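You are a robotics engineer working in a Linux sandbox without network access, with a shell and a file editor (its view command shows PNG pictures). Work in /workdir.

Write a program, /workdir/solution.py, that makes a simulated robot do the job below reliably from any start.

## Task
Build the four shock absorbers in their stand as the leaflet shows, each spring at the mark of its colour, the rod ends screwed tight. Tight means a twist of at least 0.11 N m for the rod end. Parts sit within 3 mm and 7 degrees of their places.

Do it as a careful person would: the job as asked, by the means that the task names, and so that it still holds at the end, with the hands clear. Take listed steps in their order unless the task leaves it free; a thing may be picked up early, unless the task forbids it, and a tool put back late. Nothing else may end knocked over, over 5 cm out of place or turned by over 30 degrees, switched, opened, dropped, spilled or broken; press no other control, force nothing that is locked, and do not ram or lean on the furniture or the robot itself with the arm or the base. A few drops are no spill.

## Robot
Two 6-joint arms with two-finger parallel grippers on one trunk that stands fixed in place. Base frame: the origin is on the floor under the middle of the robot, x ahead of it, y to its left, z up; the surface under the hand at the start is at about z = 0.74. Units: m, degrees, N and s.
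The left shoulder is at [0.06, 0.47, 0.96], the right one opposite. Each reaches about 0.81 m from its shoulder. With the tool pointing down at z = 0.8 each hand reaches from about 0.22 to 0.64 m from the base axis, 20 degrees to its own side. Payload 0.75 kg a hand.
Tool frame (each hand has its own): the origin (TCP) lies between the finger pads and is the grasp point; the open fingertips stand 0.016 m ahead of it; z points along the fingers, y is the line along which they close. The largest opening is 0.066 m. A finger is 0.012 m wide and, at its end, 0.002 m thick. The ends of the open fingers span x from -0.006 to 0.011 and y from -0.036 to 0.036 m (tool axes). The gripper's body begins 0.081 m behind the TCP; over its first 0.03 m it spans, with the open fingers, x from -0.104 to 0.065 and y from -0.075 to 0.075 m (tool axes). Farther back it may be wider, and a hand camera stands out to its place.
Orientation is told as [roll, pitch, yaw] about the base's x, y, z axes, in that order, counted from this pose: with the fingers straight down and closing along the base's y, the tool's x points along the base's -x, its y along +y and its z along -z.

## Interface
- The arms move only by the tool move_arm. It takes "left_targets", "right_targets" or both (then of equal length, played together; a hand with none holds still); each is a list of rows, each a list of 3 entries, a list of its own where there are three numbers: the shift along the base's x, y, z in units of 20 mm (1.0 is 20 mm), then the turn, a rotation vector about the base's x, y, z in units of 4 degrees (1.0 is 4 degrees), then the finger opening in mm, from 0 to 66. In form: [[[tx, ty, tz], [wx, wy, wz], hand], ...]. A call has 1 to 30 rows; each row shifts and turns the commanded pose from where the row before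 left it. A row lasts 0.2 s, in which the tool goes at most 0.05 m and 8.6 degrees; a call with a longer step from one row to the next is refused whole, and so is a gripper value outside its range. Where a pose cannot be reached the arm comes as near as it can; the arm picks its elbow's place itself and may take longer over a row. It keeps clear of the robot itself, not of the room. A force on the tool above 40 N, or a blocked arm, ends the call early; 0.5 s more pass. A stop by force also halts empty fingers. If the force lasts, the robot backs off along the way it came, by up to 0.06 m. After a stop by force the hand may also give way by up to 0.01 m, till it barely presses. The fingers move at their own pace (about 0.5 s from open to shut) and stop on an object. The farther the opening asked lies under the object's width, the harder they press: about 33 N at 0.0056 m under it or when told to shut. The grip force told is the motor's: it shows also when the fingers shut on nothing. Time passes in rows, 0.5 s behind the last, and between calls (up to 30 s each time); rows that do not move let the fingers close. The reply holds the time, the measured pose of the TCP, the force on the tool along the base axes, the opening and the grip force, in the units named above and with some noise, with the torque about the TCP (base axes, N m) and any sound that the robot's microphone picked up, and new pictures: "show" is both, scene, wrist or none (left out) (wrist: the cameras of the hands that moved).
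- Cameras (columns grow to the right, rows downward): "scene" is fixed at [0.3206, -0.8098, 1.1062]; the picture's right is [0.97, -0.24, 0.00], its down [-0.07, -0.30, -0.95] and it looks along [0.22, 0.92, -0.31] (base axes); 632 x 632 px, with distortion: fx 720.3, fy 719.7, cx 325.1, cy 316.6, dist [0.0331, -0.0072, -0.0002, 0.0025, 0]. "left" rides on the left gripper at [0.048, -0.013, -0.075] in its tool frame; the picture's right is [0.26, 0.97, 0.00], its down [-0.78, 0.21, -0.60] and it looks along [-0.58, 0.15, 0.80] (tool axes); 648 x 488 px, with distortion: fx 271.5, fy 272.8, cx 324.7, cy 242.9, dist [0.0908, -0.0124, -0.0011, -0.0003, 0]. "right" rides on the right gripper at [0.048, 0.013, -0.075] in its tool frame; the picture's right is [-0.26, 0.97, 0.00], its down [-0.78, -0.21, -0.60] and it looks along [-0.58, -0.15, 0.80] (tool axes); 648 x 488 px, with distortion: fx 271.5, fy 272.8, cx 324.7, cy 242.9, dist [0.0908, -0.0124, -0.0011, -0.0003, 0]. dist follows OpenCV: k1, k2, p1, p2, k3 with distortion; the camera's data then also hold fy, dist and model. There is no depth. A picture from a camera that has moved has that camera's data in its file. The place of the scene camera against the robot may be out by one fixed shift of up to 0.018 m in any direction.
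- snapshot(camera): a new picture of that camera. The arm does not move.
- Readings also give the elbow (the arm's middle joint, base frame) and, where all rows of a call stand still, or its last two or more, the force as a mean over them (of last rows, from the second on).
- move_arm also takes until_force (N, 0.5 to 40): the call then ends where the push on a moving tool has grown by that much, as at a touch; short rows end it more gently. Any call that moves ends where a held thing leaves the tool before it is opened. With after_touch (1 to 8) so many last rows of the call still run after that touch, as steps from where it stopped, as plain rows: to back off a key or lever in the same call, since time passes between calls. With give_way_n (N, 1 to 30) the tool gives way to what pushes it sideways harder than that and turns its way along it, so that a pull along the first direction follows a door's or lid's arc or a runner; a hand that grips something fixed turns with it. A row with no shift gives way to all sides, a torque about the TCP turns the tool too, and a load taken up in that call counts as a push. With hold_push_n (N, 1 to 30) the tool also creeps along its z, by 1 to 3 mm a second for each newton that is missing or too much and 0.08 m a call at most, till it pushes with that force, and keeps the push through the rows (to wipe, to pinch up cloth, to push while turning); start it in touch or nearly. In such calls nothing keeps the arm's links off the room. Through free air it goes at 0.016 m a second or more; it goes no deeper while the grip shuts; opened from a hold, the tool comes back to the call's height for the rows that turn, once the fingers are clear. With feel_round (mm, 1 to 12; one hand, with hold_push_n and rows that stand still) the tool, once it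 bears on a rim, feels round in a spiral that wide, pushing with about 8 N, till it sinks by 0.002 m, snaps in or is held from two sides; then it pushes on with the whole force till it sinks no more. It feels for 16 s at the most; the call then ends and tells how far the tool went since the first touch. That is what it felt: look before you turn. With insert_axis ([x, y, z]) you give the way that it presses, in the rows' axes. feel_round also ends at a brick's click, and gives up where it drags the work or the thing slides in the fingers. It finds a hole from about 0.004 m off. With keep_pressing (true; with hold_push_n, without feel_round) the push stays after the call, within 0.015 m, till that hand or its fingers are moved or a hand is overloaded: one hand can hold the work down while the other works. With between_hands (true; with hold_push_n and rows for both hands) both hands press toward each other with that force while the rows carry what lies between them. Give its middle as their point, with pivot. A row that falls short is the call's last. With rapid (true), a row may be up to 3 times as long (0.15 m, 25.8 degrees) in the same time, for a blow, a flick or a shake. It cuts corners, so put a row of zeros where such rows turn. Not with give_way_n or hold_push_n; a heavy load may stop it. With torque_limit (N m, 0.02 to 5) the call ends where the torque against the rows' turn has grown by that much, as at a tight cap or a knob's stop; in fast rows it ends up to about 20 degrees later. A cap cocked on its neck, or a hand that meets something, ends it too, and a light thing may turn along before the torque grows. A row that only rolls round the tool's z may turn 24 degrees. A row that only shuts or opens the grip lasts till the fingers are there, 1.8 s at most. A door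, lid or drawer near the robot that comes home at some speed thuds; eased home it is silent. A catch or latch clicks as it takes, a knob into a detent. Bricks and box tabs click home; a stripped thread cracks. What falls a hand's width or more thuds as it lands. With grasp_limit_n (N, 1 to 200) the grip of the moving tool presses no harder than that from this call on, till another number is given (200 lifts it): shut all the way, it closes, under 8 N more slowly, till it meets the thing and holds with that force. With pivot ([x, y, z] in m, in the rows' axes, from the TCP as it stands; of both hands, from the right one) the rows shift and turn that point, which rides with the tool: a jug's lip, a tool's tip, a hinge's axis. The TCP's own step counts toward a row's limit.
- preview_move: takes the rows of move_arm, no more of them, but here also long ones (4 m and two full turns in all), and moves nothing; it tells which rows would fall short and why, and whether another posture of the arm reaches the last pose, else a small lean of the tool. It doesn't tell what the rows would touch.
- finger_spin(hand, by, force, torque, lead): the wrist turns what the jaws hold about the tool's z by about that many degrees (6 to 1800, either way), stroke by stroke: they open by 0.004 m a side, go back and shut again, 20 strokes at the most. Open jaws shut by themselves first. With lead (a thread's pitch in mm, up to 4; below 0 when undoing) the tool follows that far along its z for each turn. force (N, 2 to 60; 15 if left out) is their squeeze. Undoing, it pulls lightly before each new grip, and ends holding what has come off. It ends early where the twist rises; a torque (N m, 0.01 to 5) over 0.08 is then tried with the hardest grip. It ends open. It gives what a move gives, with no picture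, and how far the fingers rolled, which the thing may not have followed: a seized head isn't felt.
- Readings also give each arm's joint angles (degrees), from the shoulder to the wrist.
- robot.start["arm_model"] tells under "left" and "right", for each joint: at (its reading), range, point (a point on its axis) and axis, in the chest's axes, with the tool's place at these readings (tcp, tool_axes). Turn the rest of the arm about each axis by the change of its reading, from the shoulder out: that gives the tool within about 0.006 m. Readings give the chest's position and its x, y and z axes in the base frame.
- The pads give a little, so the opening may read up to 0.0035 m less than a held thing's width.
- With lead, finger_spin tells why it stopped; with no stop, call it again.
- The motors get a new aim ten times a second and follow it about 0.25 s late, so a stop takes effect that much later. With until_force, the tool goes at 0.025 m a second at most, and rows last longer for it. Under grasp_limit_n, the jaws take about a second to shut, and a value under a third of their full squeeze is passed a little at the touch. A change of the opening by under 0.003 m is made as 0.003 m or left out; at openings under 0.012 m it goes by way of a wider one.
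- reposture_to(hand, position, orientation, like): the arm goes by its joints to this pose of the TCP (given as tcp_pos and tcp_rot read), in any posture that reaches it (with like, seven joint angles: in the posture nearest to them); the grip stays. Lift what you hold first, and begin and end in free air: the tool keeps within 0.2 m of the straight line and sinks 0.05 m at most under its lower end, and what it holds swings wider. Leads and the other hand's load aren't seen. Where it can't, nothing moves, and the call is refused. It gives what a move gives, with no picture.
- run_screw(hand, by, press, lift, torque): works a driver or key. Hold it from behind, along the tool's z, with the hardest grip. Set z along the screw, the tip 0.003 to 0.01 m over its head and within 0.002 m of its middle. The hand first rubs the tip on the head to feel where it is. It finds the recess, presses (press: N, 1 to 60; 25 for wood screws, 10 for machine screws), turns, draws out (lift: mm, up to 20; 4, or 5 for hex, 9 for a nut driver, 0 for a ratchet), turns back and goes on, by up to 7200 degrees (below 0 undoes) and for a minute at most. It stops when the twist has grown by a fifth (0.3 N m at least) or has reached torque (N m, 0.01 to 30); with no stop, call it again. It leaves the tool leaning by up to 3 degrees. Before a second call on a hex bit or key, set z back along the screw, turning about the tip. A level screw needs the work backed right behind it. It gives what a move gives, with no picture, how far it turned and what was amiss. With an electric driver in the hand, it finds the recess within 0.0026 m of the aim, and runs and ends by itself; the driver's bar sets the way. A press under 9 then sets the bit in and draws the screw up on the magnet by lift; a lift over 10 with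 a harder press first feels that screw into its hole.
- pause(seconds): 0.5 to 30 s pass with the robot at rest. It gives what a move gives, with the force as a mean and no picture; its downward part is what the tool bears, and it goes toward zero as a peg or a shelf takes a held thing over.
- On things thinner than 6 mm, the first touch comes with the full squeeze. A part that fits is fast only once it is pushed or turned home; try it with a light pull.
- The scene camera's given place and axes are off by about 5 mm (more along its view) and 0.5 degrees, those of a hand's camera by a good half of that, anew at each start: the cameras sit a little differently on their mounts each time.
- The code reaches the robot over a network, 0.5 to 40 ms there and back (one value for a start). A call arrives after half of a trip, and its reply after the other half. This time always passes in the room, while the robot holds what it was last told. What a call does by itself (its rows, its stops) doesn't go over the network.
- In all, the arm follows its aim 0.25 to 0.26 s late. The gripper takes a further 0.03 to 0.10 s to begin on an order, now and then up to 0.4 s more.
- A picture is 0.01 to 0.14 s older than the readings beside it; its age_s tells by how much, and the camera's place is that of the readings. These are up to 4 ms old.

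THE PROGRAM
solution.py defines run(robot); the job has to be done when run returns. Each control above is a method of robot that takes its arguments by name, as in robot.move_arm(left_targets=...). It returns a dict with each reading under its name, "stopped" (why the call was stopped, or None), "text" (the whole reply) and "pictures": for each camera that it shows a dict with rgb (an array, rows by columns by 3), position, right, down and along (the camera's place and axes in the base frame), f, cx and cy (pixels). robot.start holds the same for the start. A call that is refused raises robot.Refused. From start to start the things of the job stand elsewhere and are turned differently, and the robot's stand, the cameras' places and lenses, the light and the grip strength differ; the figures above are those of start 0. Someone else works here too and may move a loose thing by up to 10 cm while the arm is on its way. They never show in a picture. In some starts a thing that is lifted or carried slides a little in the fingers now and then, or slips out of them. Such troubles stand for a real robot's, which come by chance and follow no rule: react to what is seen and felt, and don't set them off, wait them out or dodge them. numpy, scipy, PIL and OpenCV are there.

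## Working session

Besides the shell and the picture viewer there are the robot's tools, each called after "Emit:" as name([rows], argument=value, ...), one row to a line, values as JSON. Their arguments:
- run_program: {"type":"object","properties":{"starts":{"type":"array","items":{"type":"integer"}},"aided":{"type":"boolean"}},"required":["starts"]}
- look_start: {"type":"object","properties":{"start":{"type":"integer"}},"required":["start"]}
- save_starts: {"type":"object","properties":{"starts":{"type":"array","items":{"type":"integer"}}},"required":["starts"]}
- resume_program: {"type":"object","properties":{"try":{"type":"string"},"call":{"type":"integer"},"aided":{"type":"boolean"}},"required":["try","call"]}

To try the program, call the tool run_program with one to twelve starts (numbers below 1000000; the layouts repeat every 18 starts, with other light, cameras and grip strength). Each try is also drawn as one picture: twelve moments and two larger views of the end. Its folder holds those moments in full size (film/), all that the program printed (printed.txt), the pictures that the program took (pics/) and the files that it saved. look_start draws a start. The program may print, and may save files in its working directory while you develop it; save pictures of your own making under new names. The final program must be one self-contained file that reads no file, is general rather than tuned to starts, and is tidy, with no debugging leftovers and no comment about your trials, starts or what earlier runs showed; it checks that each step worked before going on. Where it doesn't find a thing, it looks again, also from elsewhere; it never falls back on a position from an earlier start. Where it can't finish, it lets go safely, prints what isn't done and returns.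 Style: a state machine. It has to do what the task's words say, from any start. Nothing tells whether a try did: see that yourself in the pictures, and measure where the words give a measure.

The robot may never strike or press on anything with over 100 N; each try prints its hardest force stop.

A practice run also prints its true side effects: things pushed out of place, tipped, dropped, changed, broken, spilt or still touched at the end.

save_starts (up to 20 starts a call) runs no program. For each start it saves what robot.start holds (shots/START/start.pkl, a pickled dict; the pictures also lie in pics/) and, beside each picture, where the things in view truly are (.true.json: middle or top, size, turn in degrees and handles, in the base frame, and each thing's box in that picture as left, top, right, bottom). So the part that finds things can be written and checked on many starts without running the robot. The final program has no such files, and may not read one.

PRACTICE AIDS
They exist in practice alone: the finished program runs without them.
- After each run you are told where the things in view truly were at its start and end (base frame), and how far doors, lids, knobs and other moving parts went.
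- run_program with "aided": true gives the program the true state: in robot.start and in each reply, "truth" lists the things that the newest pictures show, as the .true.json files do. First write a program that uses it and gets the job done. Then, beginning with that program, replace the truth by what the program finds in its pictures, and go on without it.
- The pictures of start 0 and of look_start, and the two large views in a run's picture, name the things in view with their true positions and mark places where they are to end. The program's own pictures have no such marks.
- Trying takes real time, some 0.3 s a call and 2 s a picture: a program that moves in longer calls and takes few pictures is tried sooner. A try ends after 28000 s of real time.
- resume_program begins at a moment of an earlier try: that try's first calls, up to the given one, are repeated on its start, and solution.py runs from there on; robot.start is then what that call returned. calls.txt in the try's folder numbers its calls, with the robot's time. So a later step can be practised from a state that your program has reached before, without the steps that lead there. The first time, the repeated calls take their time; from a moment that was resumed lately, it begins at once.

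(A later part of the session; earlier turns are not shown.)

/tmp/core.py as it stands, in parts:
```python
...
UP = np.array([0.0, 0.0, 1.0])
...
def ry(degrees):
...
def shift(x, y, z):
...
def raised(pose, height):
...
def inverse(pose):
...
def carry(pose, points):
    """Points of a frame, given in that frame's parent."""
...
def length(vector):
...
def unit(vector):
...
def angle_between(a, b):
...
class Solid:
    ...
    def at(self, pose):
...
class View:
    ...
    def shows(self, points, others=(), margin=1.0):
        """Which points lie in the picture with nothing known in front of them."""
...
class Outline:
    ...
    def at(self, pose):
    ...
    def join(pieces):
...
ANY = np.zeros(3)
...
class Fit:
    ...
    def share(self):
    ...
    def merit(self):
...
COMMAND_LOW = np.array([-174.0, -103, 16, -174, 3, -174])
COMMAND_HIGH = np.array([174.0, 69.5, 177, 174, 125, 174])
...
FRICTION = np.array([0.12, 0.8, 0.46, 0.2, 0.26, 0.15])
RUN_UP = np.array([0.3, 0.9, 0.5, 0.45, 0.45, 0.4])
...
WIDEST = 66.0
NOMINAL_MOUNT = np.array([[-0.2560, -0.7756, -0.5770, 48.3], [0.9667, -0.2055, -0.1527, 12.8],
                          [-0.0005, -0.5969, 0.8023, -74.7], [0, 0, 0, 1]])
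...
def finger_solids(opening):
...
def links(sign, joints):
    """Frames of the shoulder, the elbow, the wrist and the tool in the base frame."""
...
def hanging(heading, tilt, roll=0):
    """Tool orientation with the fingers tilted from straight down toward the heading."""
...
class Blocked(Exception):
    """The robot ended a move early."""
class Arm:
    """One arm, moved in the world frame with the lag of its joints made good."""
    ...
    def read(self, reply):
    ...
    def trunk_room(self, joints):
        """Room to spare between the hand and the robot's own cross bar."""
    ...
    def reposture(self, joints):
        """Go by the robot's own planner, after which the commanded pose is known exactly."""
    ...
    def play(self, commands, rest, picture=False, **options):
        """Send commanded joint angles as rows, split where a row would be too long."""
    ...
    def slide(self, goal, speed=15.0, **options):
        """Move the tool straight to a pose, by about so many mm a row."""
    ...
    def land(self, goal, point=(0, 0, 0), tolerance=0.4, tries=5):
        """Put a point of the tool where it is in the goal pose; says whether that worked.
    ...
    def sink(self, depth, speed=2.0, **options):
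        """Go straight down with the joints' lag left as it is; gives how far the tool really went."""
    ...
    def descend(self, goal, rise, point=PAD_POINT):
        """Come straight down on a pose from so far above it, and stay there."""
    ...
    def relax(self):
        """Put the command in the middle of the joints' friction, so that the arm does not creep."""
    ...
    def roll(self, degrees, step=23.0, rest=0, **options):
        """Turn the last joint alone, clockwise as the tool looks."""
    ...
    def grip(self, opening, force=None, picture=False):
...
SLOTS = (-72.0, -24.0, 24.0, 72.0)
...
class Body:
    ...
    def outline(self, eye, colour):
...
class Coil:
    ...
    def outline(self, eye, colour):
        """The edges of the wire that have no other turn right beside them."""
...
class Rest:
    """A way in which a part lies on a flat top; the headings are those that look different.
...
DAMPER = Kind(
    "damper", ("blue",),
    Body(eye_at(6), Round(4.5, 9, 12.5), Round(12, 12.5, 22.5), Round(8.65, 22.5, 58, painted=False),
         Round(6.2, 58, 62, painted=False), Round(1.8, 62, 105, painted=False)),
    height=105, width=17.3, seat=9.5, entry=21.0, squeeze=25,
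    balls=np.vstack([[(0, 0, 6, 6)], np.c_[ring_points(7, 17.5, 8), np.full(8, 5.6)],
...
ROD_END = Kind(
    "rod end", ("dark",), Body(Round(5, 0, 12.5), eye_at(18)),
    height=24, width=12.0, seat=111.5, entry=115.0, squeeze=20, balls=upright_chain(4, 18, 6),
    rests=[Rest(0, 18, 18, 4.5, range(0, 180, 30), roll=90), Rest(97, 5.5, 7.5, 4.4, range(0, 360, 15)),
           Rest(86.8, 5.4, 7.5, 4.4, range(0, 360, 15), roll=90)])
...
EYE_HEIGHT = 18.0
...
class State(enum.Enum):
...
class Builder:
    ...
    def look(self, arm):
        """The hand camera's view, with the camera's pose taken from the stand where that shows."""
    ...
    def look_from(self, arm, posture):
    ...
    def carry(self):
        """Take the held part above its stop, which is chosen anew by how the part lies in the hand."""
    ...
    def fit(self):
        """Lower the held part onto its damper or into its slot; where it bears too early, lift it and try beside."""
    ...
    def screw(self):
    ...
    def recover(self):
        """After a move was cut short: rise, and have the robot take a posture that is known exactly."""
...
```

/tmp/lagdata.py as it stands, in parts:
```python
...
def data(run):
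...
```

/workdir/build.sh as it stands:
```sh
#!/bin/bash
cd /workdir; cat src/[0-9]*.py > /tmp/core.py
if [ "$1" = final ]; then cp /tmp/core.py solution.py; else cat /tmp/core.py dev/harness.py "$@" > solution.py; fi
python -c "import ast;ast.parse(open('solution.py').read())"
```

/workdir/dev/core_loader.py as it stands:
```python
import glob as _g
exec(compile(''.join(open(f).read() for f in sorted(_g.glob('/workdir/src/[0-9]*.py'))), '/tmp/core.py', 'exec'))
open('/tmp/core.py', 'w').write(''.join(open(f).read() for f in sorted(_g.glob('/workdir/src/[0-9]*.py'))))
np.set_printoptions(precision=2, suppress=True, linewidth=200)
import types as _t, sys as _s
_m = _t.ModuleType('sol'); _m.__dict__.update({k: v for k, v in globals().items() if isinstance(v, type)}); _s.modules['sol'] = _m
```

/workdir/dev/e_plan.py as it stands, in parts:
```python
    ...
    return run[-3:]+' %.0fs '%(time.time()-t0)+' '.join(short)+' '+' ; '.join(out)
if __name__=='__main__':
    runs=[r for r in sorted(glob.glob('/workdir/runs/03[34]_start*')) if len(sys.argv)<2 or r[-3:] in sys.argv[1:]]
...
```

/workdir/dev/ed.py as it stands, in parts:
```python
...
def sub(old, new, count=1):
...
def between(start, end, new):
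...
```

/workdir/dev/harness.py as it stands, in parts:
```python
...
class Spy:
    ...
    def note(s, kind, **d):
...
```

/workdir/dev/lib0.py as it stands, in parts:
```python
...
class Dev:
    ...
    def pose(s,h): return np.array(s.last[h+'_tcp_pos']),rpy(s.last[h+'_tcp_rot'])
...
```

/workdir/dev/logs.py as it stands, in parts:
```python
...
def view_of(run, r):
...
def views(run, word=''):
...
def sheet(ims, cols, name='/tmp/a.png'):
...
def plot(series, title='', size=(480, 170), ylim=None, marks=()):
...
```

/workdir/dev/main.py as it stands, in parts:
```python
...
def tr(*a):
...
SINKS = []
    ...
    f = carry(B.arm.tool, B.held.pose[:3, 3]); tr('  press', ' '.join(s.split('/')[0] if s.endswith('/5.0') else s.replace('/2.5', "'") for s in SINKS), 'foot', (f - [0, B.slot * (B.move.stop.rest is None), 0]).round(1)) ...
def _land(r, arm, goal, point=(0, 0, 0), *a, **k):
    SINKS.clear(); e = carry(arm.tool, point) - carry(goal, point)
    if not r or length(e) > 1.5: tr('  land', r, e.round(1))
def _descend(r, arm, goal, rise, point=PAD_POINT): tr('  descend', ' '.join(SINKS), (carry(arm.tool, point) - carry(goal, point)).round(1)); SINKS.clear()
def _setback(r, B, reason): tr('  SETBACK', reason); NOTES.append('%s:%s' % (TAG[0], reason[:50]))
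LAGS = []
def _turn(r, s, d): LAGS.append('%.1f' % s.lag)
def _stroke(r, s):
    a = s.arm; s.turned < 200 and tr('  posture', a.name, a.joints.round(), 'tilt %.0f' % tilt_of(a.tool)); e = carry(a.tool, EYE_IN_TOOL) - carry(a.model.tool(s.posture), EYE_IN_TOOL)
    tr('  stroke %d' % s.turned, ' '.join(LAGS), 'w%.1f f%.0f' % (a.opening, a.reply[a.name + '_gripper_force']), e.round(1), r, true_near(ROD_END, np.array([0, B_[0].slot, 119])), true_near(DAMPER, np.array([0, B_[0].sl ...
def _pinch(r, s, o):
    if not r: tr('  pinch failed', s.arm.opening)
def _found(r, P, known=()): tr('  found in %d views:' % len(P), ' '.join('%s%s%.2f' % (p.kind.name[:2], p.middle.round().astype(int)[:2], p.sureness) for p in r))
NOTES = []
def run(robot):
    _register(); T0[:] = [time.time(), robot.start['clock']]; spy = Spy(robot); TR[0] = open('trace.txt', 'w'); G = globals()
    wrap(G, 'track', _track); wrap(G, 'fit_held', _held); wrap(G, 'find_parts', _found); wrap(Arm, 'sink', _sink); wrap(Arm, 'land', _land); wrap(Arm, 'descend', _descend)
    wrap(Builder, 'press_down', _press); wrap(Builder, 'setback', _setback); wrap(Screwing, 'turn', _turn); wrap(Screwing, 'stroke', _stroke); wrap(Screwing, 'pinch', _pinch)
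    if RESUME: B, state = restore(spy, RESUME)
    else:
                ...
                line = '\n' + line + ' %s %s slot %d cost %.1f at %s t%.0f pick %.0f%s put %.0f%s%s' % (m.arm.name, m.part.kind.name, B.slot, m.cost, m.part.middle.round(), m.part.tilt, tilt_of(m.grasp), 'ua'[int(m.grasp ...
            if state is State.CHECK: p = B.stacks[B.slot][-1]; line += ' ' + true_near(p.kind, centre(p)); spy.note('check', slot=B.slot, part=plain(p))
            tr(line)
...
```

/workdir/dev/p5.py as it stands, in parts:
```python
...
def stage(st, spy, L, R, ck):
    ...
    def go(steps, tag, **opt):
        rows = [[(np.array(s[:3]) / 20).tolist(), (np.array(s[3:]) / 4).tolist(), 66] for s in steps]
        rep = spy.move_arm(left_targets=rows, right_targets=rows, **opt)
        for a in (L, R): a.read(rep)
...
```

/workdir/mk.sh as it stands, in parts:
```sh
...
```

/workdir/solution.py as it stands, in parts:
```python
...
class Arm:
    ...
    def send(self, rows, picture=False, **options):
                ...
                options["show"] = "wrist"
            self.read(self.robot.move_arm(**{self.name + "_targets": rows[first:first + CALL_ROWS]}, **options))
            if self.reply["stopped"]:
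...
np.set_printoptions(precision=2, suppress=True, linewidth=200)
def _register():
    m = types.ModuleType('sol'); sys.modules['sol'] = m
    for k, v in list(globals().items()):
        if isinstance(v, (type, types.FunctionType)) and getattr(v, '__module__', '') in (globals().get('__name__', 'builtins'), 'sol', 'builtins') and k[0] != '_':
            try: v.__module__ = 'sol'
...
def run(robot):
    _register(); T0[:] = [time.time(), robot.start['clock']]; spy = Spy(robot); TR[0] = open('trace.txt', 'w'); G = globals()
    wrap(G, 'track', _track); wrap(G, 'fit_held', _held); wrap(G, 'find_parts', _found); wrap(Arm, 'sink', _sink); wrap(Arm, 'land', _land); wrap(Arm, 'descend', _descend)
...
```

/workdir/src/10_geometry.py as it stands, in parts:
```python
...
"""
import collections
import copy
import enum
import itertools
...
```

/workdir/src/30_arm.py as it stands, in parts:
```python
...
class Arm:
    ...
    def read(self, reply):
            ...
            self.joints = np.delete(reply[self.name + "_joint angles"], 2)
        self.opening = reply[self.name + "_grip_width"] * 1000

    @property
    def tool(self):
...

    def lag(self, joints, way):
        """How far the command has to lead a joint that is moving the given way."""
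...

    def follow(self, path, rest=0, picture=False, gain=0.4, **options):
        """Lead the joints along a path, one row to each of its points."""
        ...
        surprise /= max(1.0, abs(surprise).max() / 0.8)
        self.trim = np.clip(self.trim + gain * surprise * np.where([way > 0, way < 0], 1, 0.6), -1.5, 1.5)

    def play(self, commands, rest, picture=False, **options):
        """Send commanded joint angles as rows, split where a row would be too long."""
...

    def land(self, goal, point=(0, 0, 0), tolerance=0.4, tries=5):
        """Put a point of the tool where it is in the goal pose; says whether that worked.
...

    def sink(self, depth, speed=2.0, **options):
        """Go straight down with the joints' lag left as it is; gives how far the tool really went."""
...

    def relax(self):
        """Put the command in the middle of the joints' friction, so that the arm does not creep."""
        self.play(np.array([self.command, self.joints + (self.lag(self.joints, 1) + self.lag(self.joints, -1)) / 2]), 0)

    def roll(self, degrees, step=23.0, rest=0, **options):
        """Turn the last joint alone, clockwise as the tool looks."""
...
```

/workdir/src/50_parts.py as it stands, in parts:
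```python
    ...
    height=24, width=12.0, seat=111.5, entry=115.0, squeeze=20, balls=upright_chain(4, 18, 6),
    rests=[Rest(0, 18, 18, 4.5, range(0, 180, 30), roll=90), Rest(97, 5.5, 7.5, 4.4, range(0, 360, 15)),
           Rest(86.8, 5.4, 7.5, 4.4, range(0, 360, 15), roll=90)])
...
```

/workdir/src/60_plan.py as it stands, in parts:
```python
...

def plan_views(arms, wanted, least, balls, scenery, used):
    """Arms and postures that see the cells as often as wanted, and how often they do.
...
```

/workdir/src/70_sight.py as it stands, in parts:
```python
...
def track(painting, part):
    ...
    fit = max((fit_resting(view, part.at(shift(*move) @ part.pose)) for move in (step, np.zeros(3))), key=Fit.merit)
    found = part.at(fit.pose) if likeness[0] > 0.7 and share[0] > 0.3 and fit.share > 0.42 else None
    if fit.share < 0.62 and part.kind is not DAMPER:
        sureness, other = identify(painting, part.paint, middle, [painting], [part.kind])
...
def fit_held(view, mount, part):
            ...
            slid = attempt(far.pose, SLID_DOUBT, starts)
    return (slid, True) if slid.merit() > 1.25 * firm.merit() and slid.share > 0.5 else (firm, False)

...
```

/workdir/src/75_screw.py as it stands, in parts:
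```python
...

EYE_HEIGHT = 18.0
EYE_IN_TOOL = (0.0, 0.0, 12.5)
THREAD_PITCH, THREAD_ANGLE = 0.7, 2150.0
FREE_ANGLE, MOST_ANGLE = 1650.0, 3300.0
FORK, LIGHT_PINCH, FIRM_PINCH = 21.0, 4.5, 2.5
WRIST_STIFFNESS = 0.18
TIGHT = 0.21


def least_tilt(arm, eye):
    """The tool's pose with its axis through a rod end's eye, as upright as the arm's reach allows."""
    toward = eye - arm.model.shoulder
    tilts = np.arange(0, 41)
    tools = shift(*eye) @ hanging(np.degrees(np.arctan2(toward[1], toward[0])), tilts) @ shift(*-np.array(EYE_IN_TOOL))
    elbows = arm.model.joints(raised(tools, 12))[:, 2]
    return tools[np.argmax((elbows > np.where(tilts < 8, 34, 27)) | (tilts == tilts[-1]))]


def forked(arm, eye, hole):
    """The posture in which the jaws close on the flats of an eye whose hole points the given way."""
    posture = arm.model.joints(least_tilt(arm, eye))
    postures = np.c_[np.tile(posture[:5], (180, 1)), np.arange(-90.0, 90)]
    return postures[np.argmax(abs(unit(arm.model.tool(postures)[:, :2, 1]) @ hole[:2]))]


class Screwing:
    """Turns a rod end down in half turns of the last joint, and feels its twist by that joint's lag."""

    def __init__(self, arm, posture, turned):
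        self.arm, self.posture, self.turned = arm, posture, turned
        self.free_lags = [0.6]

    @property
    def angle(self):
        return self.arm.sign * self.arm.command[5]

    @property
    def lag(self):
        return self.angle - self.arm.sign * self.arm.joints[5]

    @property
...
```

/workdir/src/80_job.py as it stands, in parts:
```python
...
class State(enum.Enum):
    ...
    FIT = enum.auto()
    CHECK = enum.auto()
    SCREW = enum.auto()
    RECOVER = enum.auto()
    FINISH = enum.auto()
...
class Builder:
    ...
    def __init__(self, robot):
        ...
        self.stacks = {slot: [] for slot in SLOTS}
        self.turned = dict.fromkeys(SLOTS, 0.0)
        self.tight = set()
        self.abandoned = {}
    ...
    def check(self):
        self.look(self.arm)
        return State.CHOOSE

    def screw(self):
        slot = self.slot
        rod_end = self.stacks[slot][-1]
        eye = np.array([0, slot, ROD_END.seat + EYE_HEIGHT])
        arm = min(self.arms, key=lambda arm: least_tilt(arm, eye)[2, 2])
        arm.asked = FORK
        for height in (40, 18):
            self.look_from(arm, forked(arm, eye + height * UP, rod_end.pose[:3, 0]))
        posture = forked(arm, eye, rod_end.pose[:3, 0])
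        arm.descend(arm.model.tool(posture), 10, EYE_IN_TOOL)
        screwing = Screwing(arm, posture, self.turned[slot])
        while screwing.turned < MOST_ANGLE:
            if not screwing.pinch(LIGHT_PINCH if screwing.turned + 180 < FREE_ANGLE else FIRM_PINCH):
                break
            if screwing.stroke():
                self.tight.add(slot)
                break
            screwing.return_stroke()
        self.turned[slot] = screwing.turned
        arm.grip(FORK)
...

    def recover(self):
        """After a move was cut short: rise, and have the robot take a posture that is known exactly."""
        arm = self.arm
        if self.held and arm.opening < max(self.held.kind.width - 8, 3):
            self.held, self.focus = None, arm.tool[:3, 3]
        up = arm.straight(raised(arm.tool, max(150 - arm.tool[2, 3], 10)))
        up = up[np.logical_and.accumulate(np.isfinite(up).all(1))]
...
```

View /tmp/a.png

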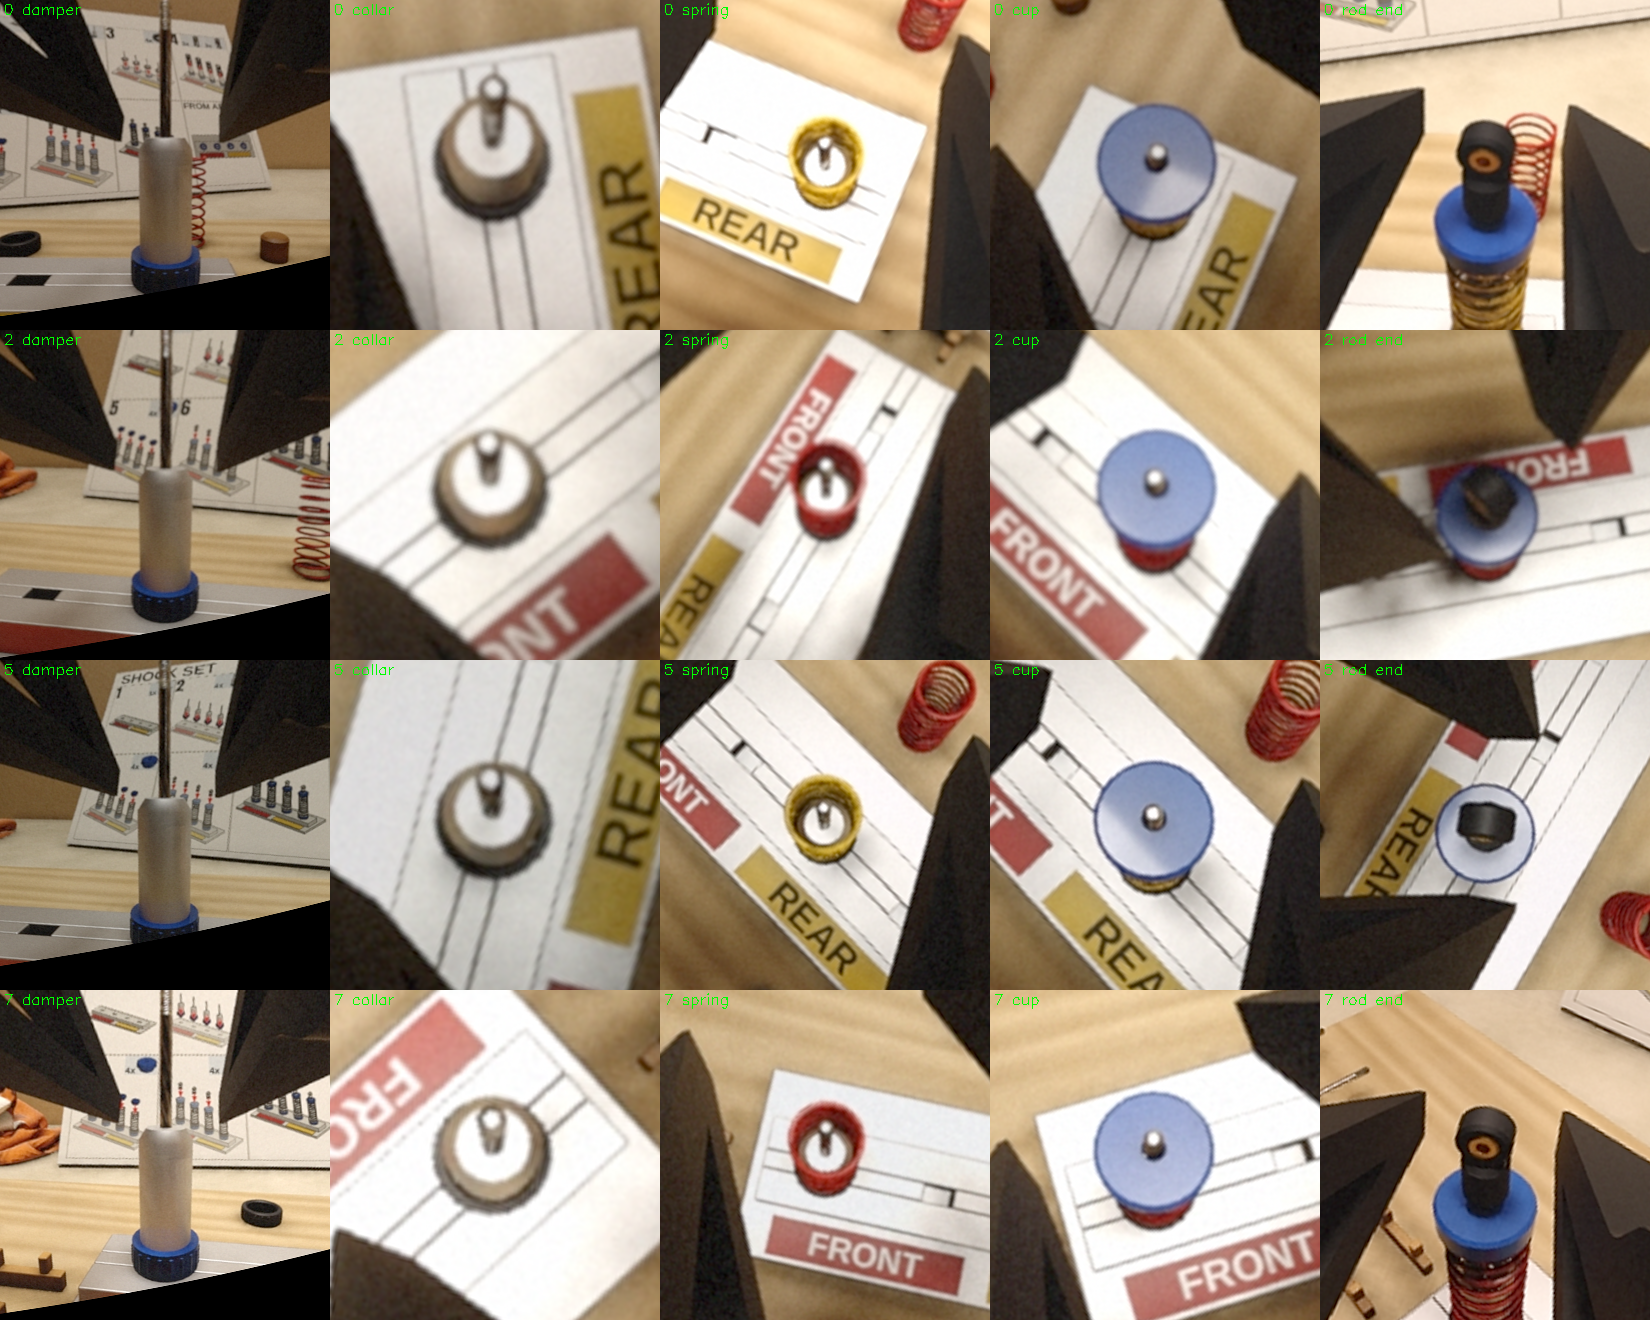

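```bash
cd /workdir; export OMP_NUM_THREADS=1 OPENBLAS_NUM_THREADS=1; cat > /tmp/a2.py <<'E'
exec(open('/tmp/lagdata.py').read())
ims=[]
for s in (5,6,13,14,2,7):
    D=[d for d in data('runs/036_start%d'%s) if d['state']=='SCREW']; n=np.array([d['n'] for d in D])
    keep=np.array([d['rep'][d['h']+'_grip_width']<0.009 and d['gw'] for d in D])
    lag=np.array([d['sign']*d['lag'][5] for d in D])*0.18; m=np.array([-d['F'][3:]@links(d['sign'],d['q'])[3][:3,2] for d in D])
    k=keep&(n>n[-1]-75)&(n<n[-1]-32)
    ims.append(plot([(n[keep],lag[keep],(0,0,255)),(n[keep],m[keep],(255,0,0))],'%d sd lag %.3f moment %.3f corr %.2f'%(s,lag[k].std(),m[k].std(),np.corrcoef(lag[k],m[k])[0,1]),ylim=(-.1,.4),size=(640,260)))
sheet(ims,3)
E
python /tmp/a2.py
```

```text
(no output)
```

View /tmp/a.png

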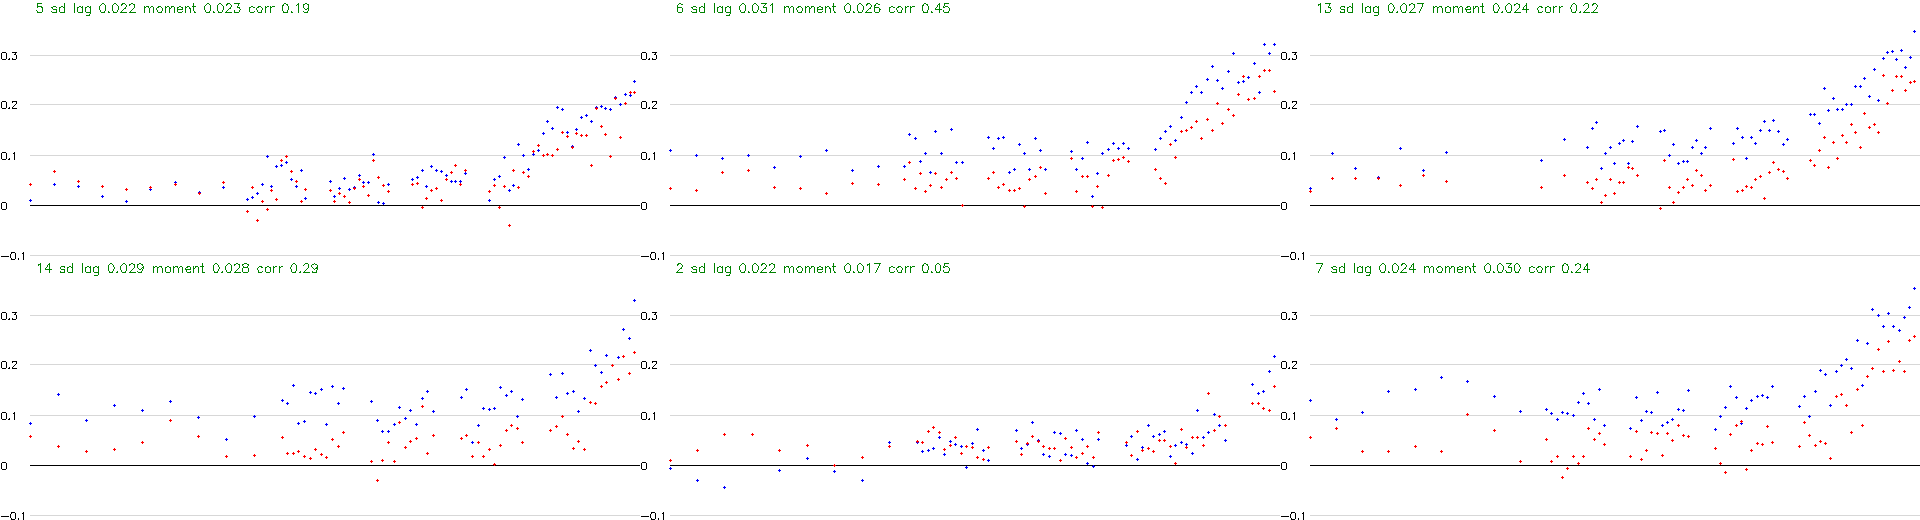

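```bash
cd /workdir; export OMP_NUM_THREADS=1 OPENBLAS_NUM_THREADS=1
cat > /tmp/a7.py <<'E'
exec(open('/workdir/dev/logs.py').read())
run='runs/036_start4'; V=views(run)[0]; v=view_of(run,V)
for name,rest,w in (('flats',Rest(0,18,18,4.5,range(0,180,30),roll=90),6),('rim',Rest(0,18,18,4.5,range(0,180,30)),11.3),('shank',Rest(0,8,8,4.4,range(0,180,30),roll=90),9.4),('lying',ROD_END.rests[1],11),('lying2',ROD_END.rests[2],9.4)):
    out=[]
    for h in rest.holds:
        P=inverse(h); v.pose=NOMINAL_MOUNT; v.screens=finger_solids(w)
        o=ROD_END.shape.outline(carry(inverse(P),v.eye),ANY).at(P); behind=v.eye+(o.points-v.eye)*1.6
        T=rest.pose@h
        if T[0,2]>=-1e-6 or name[0]=='l': out.append('%.0f%s:%d'%(np.sign(T[0,2])*angle_between(T[:3,2],-UP),'ua'[int(T[2,0]>0)],v.shows(behind).sum()))
    print(name,' '.join(out))
E
python /tmp/a7.py
```

```text
flats 0u:15 0a:15 10u:22 10a:11 18u:26 18a:6 26u:29 26a:4 33u:31 33a:4 40u:34 40a:4 47u:37 47a:6 54u:39 54a:9
rim 0u:44 0a:44 10u:49 10a:24 18u:52 18a:25 26u:56 26a:33 33u:54 33a:27 40u:56 40a:25 47u:59 47a:24 54u:59 54a:42
shank 0u:12 0a:12 10u:16 10a:14 18u:19 18a:11 26u:23 26a:16 33u:25 33a:15 40u:28 40a:17 47u:28 47a:21 54u:30 54a:23
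lying -54a:44 -54u:29 -47a:46 -47u:41 -40a:46 -40u:45 -33a:42 -33u:49 -26a:45 -26u:50 -18a:45 -18u:56 -10a:46 -10u:57 0u:43 0a:61 10u:42 10a:64 18u:41 18a:64 26u:39 26a:64 33u:40 33a:56 40u:23 40a:48 47u:27 47a:43 54u:32 54a:39
lying2 -54a:20 -54u:27 -47a:20 -47u:28 -40a:22 -40u:28 -33a:23 -33u:29 -26a:23 -26u:31 -18a:28 -18u:33 -10a:28 -10u:34 0u:26 0a:34 10u:27 10a:34 18u:26 18a:36 26u:25 26a:35 33u:25 33a:30 40u:23 40a:30 47u:21 47a:26 54u:19 54a:24
```

```bash
cd /workdir; cp -r src /tmp/src_036; cat > /tmp/ed1.py <<'E'
exec(open('/workdir/dev/ed.py').read())
sub("import collections\nimport copy", "import collections\nimport contextlib\nimport copy")
sub("Rest(0, 18, 18, 4.5, range(0, 180, 30), roll=90)", "Rest(0, 18, 18, 8, range(0, 180, 30))")
sub("""        self.opening = reply[self.name + "_grip_width"] * 1000
""", """        self.opening = reply[self.name + "_grip_width"] * 1000
        self.torque = -np.dot(reply[self.name + "_moment"], (pose @ ry(180))[:3, 2])
""")
sub("""    def lag(self, joints, way):""", """    def resync(self, command):
        \"\"\"State the command anew, since the robot's own may have drifted from the sum of the rows.\"\"\"
        with contextlib.suppress(self.robot.Refused):
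            self.reposture(np.clip(command, COMMAND_LOW, COMMAND_HIGH))

    def lag(self, joints, way):""")
sub("-1.5, 1.5)\n\n    def play", "-0.8, 0.8)\n\n    def play")
sub("""    def follow(self, path""", """    def resting_command(self, joints):
        \"\"\"The command in the middle of the joints' friction, at which the arm does not creep.\"\"\"
        return joints + (self.lag(joints, 1) + self.lag(joints, -1)) / 2

    def follow(self, path""")
between("    def land(self", "    def sink(self", '''    def land(self, goal, point=(0, 0, 0), tolerance=0.4):
        """Put a point of the tool where it is in the goal pose.

        Every try ends with each joint moving as it will in a descent, so that its friction repeats itself.
        """
        joints = self.model.joints(goal)
        way = np.where(self.model.joints(raised(goal, -5)) > joints, 1.0, -1.0)
        if np.isnan(joints).any():
            raise Blocked("out of reach")
        for attempt in range(6):
            if attempt % 3 == 0:
                self.resync(self.command)
            self.follow([joints - way * RUN_UP * share for share in (1, 1, 0.4, 0.1, 0)], rest=1, gain=0.7 if attempt else 0.9)
            error = carry(self.tool, point) - carry(goal, point)
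            if length(error[:2]) < tolerance * (1 + 0.25 * attempt) and abs(error[2]) < 1.2 + 0.4 * attempt:
                return
        if length(error * [1, 1, 0.4]) > 2:
            raise Blocked("the hand does not get to its place")

''')
between("    def relax(self):", "    def roll(self", '''    def relax(self):
        self.play(np.array([self.command, self.resting_command(self.joints)]), 0)

''')
sub("""    found = part.at(fit.pose) if likeness[0] > 0.7 and share[0] > 0.3 and fit.share > 0.42 else None
""", """    by_paint = likeness[0] > 0.7 and share[0] > 0.3 and fit.share > 0.42
    by_edges = fit.share > 0.75 and fit.found > 30
    found = part.at(fit.pose) if by_paint or by_edges else None
""")
sub("""if slid.merit() > 1.25 * firm.merit() and slid.share > 0.5 else""", """if slid.merit() > 1.25 * firm.merit() + 4 and slid.share > 0.5 else""")
between("EYE_HEIGHT = 18.0", None, '''EYE_HEIGHT = 18.0
EYE_IN_TOOL = (0.0, 0.0, 11.4)
THREAD_PITCH, THREAD_ANGLE = 0.75, 2150.0
FREE_ANGLE, MOST_ANGLE = 2000.0, 3300.0
FORK, LIGHT_PINCH, NARROWEST_RIM = 25.0, 9.0, 10.2
SEATING_TORQUE, TIGHT_TORQUE = 0.11, 0.27


def least_tilt(arm, eye):
    """The tool's pose with its axis through a rod end's eye, tilted as far as the elbow needs to stay bent."""
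    toward = eye - arm.model.shoulder
    tilts = np.arange(0, 41)
    tools = shift(*eye) @ hanging(np.degrees(np.arctan2(toward[1], toward[0])), tilts) @ shift(*-np.array(EYE_IN_TOOL))
    return tools[np.argmax((arm.model.joints(tools)[:, 2] > 62 - 0.75 * tilts) | (tilts == tilts[-1]))]


def forked(arm, eye, hole):
    """The posture in which the jaws close on the rim of an eye whose hole points the given way."""
    posture = arm.model.joints(least_tilt(arm, eye))
    postures = np.c_[np.tile(posture[:5], (180, 1)), np.arange(-90.0, 90)]
    return postures[np.argmin(abs(unit(arm.model.tool(postures)[:, :2, 1]) @ hole[:2]))]


class Screwing:
    """Turns a rod end down in half turns of the last joint.

    The jaws pinch the round rim of its eye, which lets the tool lean without bending the shock absorber over.
    The torques are those at the wrist, whose own friction takes about 0.05 N m.
    """

    def __init__(self, slot, hole):
        self.slot, self.hole = slot, hole
        self.arm = None
        self.turned = 0.0
        self.torques = collections.deque([0.0], 3)

    @property
    def eye(self):
        return np.array([0, self.slot, ROD_END.seat + EYE_HEIGHT - THREAD_PITCH * min(self.turned, THREAD_ANGLE) / 360])

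    @property
    def angle(self):
        return self.arm.sign * self.arm.command[5]

    @property
    def posture(self):
        return np.r_[self.arm.model.joints(least_tilt(self.arm, self.eye))[:5], self.arm.joints[5]]

    def turn(self, degrees):
        self.turned += degrees
        self.arm.roll(degrees, rest=1)
        self.torques.append(self.arm.torque)

    def pinch(self, opening):
        """Centre the fork if need be and shut it; where it meets the eye's flats, try a quarter turn off."""
        arm = self.arm
        for _ in range(3):
            goal = arm.model.tool(self.posture)
            error = carry(arm.tool, EYE_IN_TOOL) - carry(goal, EYE_IN_TOOL)
            if length(error[:2]) > 2.5 or not -4 < error[2] < 2.5:
                arm.descend(goal, 6, EYE_IN_TOOL)
            arm.grip(opening, 200)
            if arm.opening > NARROWEST_RIM:
                return True
            self.go_back(90 if self.angle > -60 else -90)
        return False

    def go_back(self, degrees):
        """Let go, steer against the arm's creep, and roll back."""
        arm, posture = self.arm, self.posture
        angle = arm.command[5]
        arm.grip(FORK)
        command = arm.resting_command(posture) + np.clip(2 * (posture - arm.joints), -0.8 * FRICTION, 0.8 * FRICTION)
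        arm.resync(np.r_[command[:5], angle])
        arm.roll(-degrees)

    def stroke(self):
        """Turn on to the end of the half turn, in small steps near the seat; says whether the rod end is tight."""
        free = self.turned + 90 - self.angle < FREE_ANGLE and self.torques[-1] < SEATING_TORQUE + 0.05
        if not self.pinch(LIGHT_PINCH if free else 0):
            raise Blocked("the rod end's eye could not be gripped")
        if free:
            self.turn(90 - self.angle)
        while not free and self.angle < (145 if self.torques[-1] > SEATING_TORQUE else 80):
            self.turn(8 if self.torques[-1] > SEATING_TORQUE else 22.5)
            if np.mean(self.torques) > TIGHT_TORQUE:
                return True
        self.go_back(180)
        return False
''')
sub("""        self.turned = dict.fromkeys(SLOTS, 0.0)
""", """        self.screwing = None
""")
between("    def screw(self):", "    def recover(self):", '''    def screw(self):
        if self.screwing is None or self.screwing.slot != self.slot:
            self.screwing = Screwing(self.slot, self.stacks[self.slot][-1].pose[:3, 0])
        work = self.screwing
        arm = work.arm = min(self.arms, key=lambda arm: least_tilt(arm, work.eye)[2, 2])
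        arm.asked = FORK
        self.look_from(arm, forked(arm, work.eye + 30 * UP, work.hole))
        arm.descend(arm.model.tool(forked(arm, work.eye, work.hole)), 12, EYE_IN_TOOL)
        while not work.stroke():
            if work.turned > MOST_ANGLE:
                self.abandoned[self.slot] = "the rod end does not come tight"
                break
        else:
            self.tight.add(self.slot)
        arm.grip(FORK)
        arm.slide(raised(arm.tool, 20), 5)
        return State.CHOOSE

''')
sub("""        if self.held and arm.opening < max(self.held.kind.width - 8, 3):
            self.held, self.focus = None, arm.tool[:3, 3]
        up =""", """        arm.trim[:] = 0
        arm.resync(arm.resting_command(arm.joints))
        if self.held and arm.opening < max(self.held.kind.width - 8, 3):
            self.held, self.focus = None, arm.tool[:3, 3]
        if not self.held and arm.opening < FORK - 2:
            arm.grip(FORK)
        up =""")
# row inspection, pictures only for now
sub("    CHECK = enum.auto()\n", "    CHECK = enum.auto()\n    INSPECT = enum.auto()\n")
sub("""        self.look(self.arm)
        return State.CHOOSE
""", """        self.look(self.arm)
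        return State.INSPECT if len({len(self.stacks[slot]) for slot in self.open_slots}) == 1 else State.CHOOSE

    def inspect(self):
        arm = self.arm
        arm.asked = WIDEST
        self.look_from(arm, row_view(arm))
        return State.CHOOSE
""")
sub("""        arm.slide(raised(arm.tool, 20), 5)
        return State.CHOOSE
""", """        arm.slide(raised(arm.tool, 20), 5)
        return State.CHOOSE if self.open_slots else State.INSPECT
""")
sub("""def plan_views(arms""", '''def row_view(arm):
    """The posture in which the camera sees the row of shock absorbers side by side, over the fingers."""
    tool = hanging(0, 12)
    tool[:3, 3] = (-150, -arm.sign * 15, 190) - tool[:3, :3] @ arm.mount[:3, 3]
    return arm.model.joints(tool)


def plan_views(arms''')
# harness
between("def _land(", "def _descend", '''def _land(r, arm, goal, point=(0, 0, 0), *a, **k):
    SINKS.clear(); e = carry(arm.tool, point) - carry(goal, point); calls = arm.robot.n - LAND[0]
    if calls > 4 or length(e) > 1.5: tr('  land', calls, e.round(1), 'trim', abs(arm.trim).max(0).round(1))
LAND = [0]; _ld = Arm.land
def _land0(arm, *a, **k): LAND[0] = arm.robot.n; return _ld(arm, *a, **k)
Arm.land = _land0
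''')
between("def _turn(", "def _found", '''def _turn(r, s, d):
    a = s.arm; LAGS.append('%.0f' % (100 * a.torque) + ('/%.1f' % a.opening if not 10.6 < a.opening < 12 else ''))
    END[:] = ['w%.1f f%.0f' % (a.opening, a.reply[a.name + '_gripper_force']), (carry(a.tool, EYE_IN_TOOL) - s.eye).round(1), true_near(ROD_END, np.array([0, s.slot, 119])), true_near(DAMPER, np.array([0, s.slot, 62]))]
END = []
def _stroke(r, s):
    a = s.arm; s.turned < 200 and tr('  posture', a.name, a.joints.round(), 'tilt %.0f' % tilt_of(a.tool))
    tr('  stroke %d' % s.turned, *LAGS, *END, 'TIGHT' * r); LAGS.clear()
def _pinch(r, s, o): LAGS.append('%s w%.1f:' % ((carry(s.arm.tool, EYE_IN_TOOL) - s.eye).round(1), s.arm.opening))
def _back(r, s, d): abs(d) == 90 and tr('  pinch failed', d)
''')
sub("wrap(Screwing, 'pinch', _pinch)", "wrap(Screwing, 'pinch', _pinch); wrap(Screwing, 'go_back', _back)")
sub("if state is State.CHECK: p =", "if state is State.INSPECT: spy.note('inspect', counts=[len(s) for s in B.stacks.values()])\n            if state is State.CHECK: p =")
E
python /tmp/ed1.py && ./mk.sh && cat > /tmp/a8.py <<'E'
exec(open('/workdir/dev/logs.py').read())
class D:
    start={h+k:v for h in('left','right') for k,v in(('_tcp_pos',[.35,0,1]),('_tcp_rot',[0,0,0]),('_grip_width',.066),('_moment',[0,0,0]),('_joint angles',[0]*7))}
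for S in ((487,11),(437,11),(437,61),(487,61)):
    A=[Arm(D,h,shift(-S[0],-S[1],-749)) for h in ('left','right')]
    out=[]
    for slot in SLOTS:
        eye=np.array([0,slot,129.5]); a=min(A,key=lambda a:least_tilt(a,eye)[2,2]); T=least_tilt(a,eye)
        out.append('%s t%.0f q3 %.0f/%.0f'%(a.name[0],angle_between(T[:3,2],-UP),a.model.joints(T)[2],a.model.joints(raised(T,14))[2]))
    print(S,out,[ (row_view(a).round(), a.trunk_room(row_view(a)).round()) for a in A])
E
python /tmp/a8.py
```

```text
(487, 11) ['r t12 q3 55/54', 'r t18 q3 49/47', 'l t15 q3 52/50', 'l t9 q3 57/55'] [(array([ 55.,  39.,  67., -11.,  67.,  59.]), np.float64(160.0)), (array([ 57.,  44.,  59., -11.,  71.,  60.]), np.float64(160.0))]
(437, 11) ['r t5 q3 59/58', 'r t12 q3 55/53', 'l t9 q3 57/56', 'l t2 q3 62/60'] [(array([ 60.,  34.,  77., -12.,  64.,  65.]), np.float64(121.0)), (array([ 61.,  38.,  70., -11.,  67.,  65.]), np.float64(121.0))]
(437, 61) ['r t12 q3 54/52', 'l t8 q3 56/55', 'l t2 q3 62/61', 'l t0 q3 72/71'] [(array([ 57.,  26.,  90., -12.,  58.,  63.]), np.float64(121.0)), (array([ 64.,  49.,  50., -11.,  77.,  66.]), np.float64(121.0))]
(487, 61) ['r t19 q3 51/49', 'l t15 q3 53/51', 'l t9 q3 58/56', 'l t3 q3 62/60'] [(array([ 52.,  31.,  81., -11.,  61.,  57.]), np.float64(160.0)), (array([ 59.,  57.,  32., -10.,  84.,  60.]), np.float64(160.0))]
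```

```bash
cd /workdir; export OMP_NUM_THREADS=1 OPENBLAS_NUM_THREADS=1; cat > /tmp/ed1.py <<'E'
exec(open('/workdir/dev/ed.py').read())
between("    def __init__(self, slot, hole):", "    def turn(self", '''    def __init__(self, arms, slot, hole):
        self.slot, self.hole = slot, hole
        self.turned = 0.0
        self.torques = collections.deque([0.0], 3)
        self.arm = min(arms, key=lambda arm: least_tilt(arm, self.eye)[2, 2])
        self.first_pose = least_tilt(self.arm, self.eye)

    @property
    def sunk(self):
        return THREAD_PITCH * min(self.turned, THREAD_ANGLE) / 360

    @property
    def eye(self):
        return np.array([0, self.slot, ROD_END.seat + EYE_HEIGHT - self.sunk])

    @property
    def angle(self):
        return self.arm.sign * self.arm.command[5]

    @property
    def posture(self):
        return np.r_[self.arm.model.joints(raised(self.first_pose, -self.sunk))[:5], self.arm.joints[5]]

    def forked(self):
        """The tool's pose in which the jaws close on the rim of the eye."""
        tools = self.arm.model.tool(np.c_[np.tile(self.posture[:5], (180, 1)), np.arange(-90.0, 90)])
        return tools[np.argmin(abs(unit(tools[:, :2, 1]) @ carry(rz(-self.turned), self.hole)[:2]))]

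''')
between("def forked(arm, eye, hole):", "class Screwing", "")
between("            self.screwing = Screwing(self.slot", "        while not work.stroke", '''            self.screwing = Screwing(self.arms, self.slot, self.stacks[self.slot][-1].pose[:3, 0])
        work, arm = self.screwing, self.screwing.arm
        arm.asked = FORK
        self.look_from(arm, arm.model.joints(raised(work.forked(), 25)))
        arm.descend(work.forked(), 12, EYE_IN_TOOL)
''')
sub("""    tool = hanging(0, 12)
    tool[:3, 3] = (-150, -arm.sign * 15, 190)""", """    tool = hanging(arm.sign * 15, 12)
    tool[:3, 3] = (-145, -arm.sign * 40, 190)""")
E
python /tmp/ed1.py && ./mk.sh && cat > dev/fake.py <<'E'
"""kinematic stand-in for desk checks: python dev/fake.py run ckpt steps"""
import sys, os, json, numpy as np
G = {'__name__': 'solx'}; exec(open('/workdir/solution.py').read(), G); globals().update({k: v for k, v in G.items() if k[:2] != '__'})
class Fake:
    class Refused(Exception): pass
    def __init__(s, B):
        s.q = {a.name: a.joints.copy() for a in B.arms}; s.c = {a.name: links(a.sign, a.command)[3] for a in B.arms}; s.w = {a.name: a.opening for a in B.arms}
        s.clock = 0; s.B = B; s.start = s.reply(); s.fail = {}; s.n = 0
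    def reply(s, show=None, stopped=None):
        r = dict(clock=s.clock, stopped=stopped, text='', pictures={})
        for h, sg in (('left', -1), ('right', 1)):
            T = links(sg, s.q[h])[3]; w = getattr(s.B, 'screwing', None); tq = 0.04 + (0.002 * max(w.turned - 2150, 0) if w else 0)
            r.update({h + '_tcp_pos': T[:3, 3] / 1000, h + '_tcp_rot': Rotation.from_matrix((T @ ry(180))[:3, :3]).as_euler('xyz', degrees=True), h + '_grip_width': s.w[h] / 1000, h + '_moment': -tq * T[:3, 2], h + '_joint angles': np.insert(s.q[h], 2, 0), h + '_gripper_force': 0})
            if show: r['pictures'][h] = dict(rgb=np.full((488, 648, 3), 128, 'u1'), f=271., cx=324., cy=243.)
        return r
    def go(s, h):
        sg = 1 if h == 'right' else -1; c = joints_for(sg, s.c[h]); assert np.isfinite(c).all(); c = c + SAG * weight_levers(sg, c); s.q[h] = np.clip(s.q[h], c - FRICTION, c + FRICTION)
    def move_arm(s, show=None, **k):
        h = 'left' if 'left_targets' in k else 'right'; rows = k[h + '_targets']; assert 1 <= len(rows) <= 30; s.n += 1
        for t, w, g in rows:
            assert length(np.array(t)) * 20 <= 50 and length(np.array(w)) * 4 <= 24 and 0 <= g <= 66 and json.dumps([t, w, g])
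            s.c[h] = nudged(s.c[h], np.r_[np.array(t) * 20, np.array(w) * 4]); s.go(h); s.clock += .2
            s.w[h] = max(g, 11.3 if G['TAG'][0] == 'SCREW' else s.B.move.part.kind.width - .5)
        s.clock += .5; return s.reply(show, s.fail.get(s.n))
    def reposture_to(s, hand, position, orientation, like):
        s.c[hand] = links(1 if hand == 'right' else -1, np.delete(like, 2))[3]; s.go(hand); s.clock += .8; return s.reply()
def fake_run(path, fail={}, prepare=None, stop=''):
    path = os.path.abspath(path); os.makedirs('/tmp/fake', exist_ok=True); os.chdir('/tmp/fake'); G['_register'](); B, state = restore(None, path)
    F = Fake(B); F.fail = fail; real = G['restore']
    def again(spy, p):
        B.robot = spy
        for a in B.arms: a.robot = spy; a.read(F.start)
        B.__dict__.setdefault('screwing', None)
        return B, (prepare(B) if prepare else None) or state
    G.update(restore=again, RESUME=path, STOP_AT=stop); G['run'](F); G['restore'] = real; print(open('trace.txt').read())
if __name__ == '__main__': fake_run(sys.argv[1], eval(sys.argv[2]) if len(sys.argv) > 2 else {})
E
python dev/fake.py runs/036_start0/ck/0159.pkl '{20:"test stop"}' | cut -c1-200
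```

```text
Shock absorber 2 is not finished: dev.
Shock absorber 3 is not finished: dev.
Shock absorber 4 is not finished: dev.
t148 cpu0 [5, 0, 0, 0] tight 1 SCREW:test stop
SCREW n0 t0
  sight False
  descend 11.9/11.9 [-0.   0.1 -0. ]
  posture right [ 44.  45.  53.  -2.  72. -90.] tilt 13
  stroke 38 [ 0.3 -0.5 -0. ] w11.3: 4 w11.3 f0 [ 0.2 -1.1 -0.1]   
  stroke 218 [-1.2 -0.  -0.2] w11.3: 4 w11.3 f0 [ 0.2 -1.1  0.3]   
  stroke 398 [-0.9  0.2  0.3] w11.3: 4 w11.3 f0 [ 0.5 -0.8  0.8]   
  SETBACK test stop
RECOVER n24 t34
CHOOSE n29 t43
SCREW n29 t43
  sight False
  descend 12.0/12.0 [ 0.  0. -0.]
  stroke 578 [-1.2 -0.2 -0.2] w11.3: 4 w11.3 f0 [ 0.2 -1.2  0.2]   
  stroke 758 [-1.2 -0.2  0.1] w11.3: 4 w11.3 f0 [ 0.2 -1.2  0.6]   
  stroke 938 [-1.1 -0.   0.6] w11.3: 4 w11.3 f0 [ 0.3 -1.   1. ]   
  stroke 1118 [-0.9  0.1  1. ] w11.3: 4 w11.3 f0 [ 0.5 -0.9  1.4]   
  stroke 1298 [-1.   0.1  1. ] w11.3: 4 w11.3 f0 [ 0.4 -0.9  1.5]   
  stroke 1478 [-0.8  0.2  1.4] w11.3: 4 w11.3 f0 [ 0.6 -0.8  1.9]   
  stroke 1658 [-1.   0.1  1.2] w11.3: 4 w11.3 f0 [ 0.4 -1.   1.7]   
  stroke 1838 [-0.8  0.2  1.7] w11.3: 4 w11.3 f0 [ 0.6 -0.8  2.1]   
  stroke 2018 [-0.9  0.2  1.7] w11.3: 4 4 4 4 4 4 4 4 w11.3 f0 [ 0.5 -0.9  2.2]   
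  stroke 2254 [-0.7  0.3  2.1] w11.3: 4 4 4 4 4 5 9 14 15 17 18 20 22 23 25 w11.3 f0 [-0.1 -1.1  2.3]   
  stroke 2278 [-0.2  0.5  2.1] w11.3: 26 28 30 w11.3 f0 [0.1 0.4 2.1]   TIGHT
INSPECT n112 t141
  sight False
CHOOSE n113 t144
FINISH n113 t144
```

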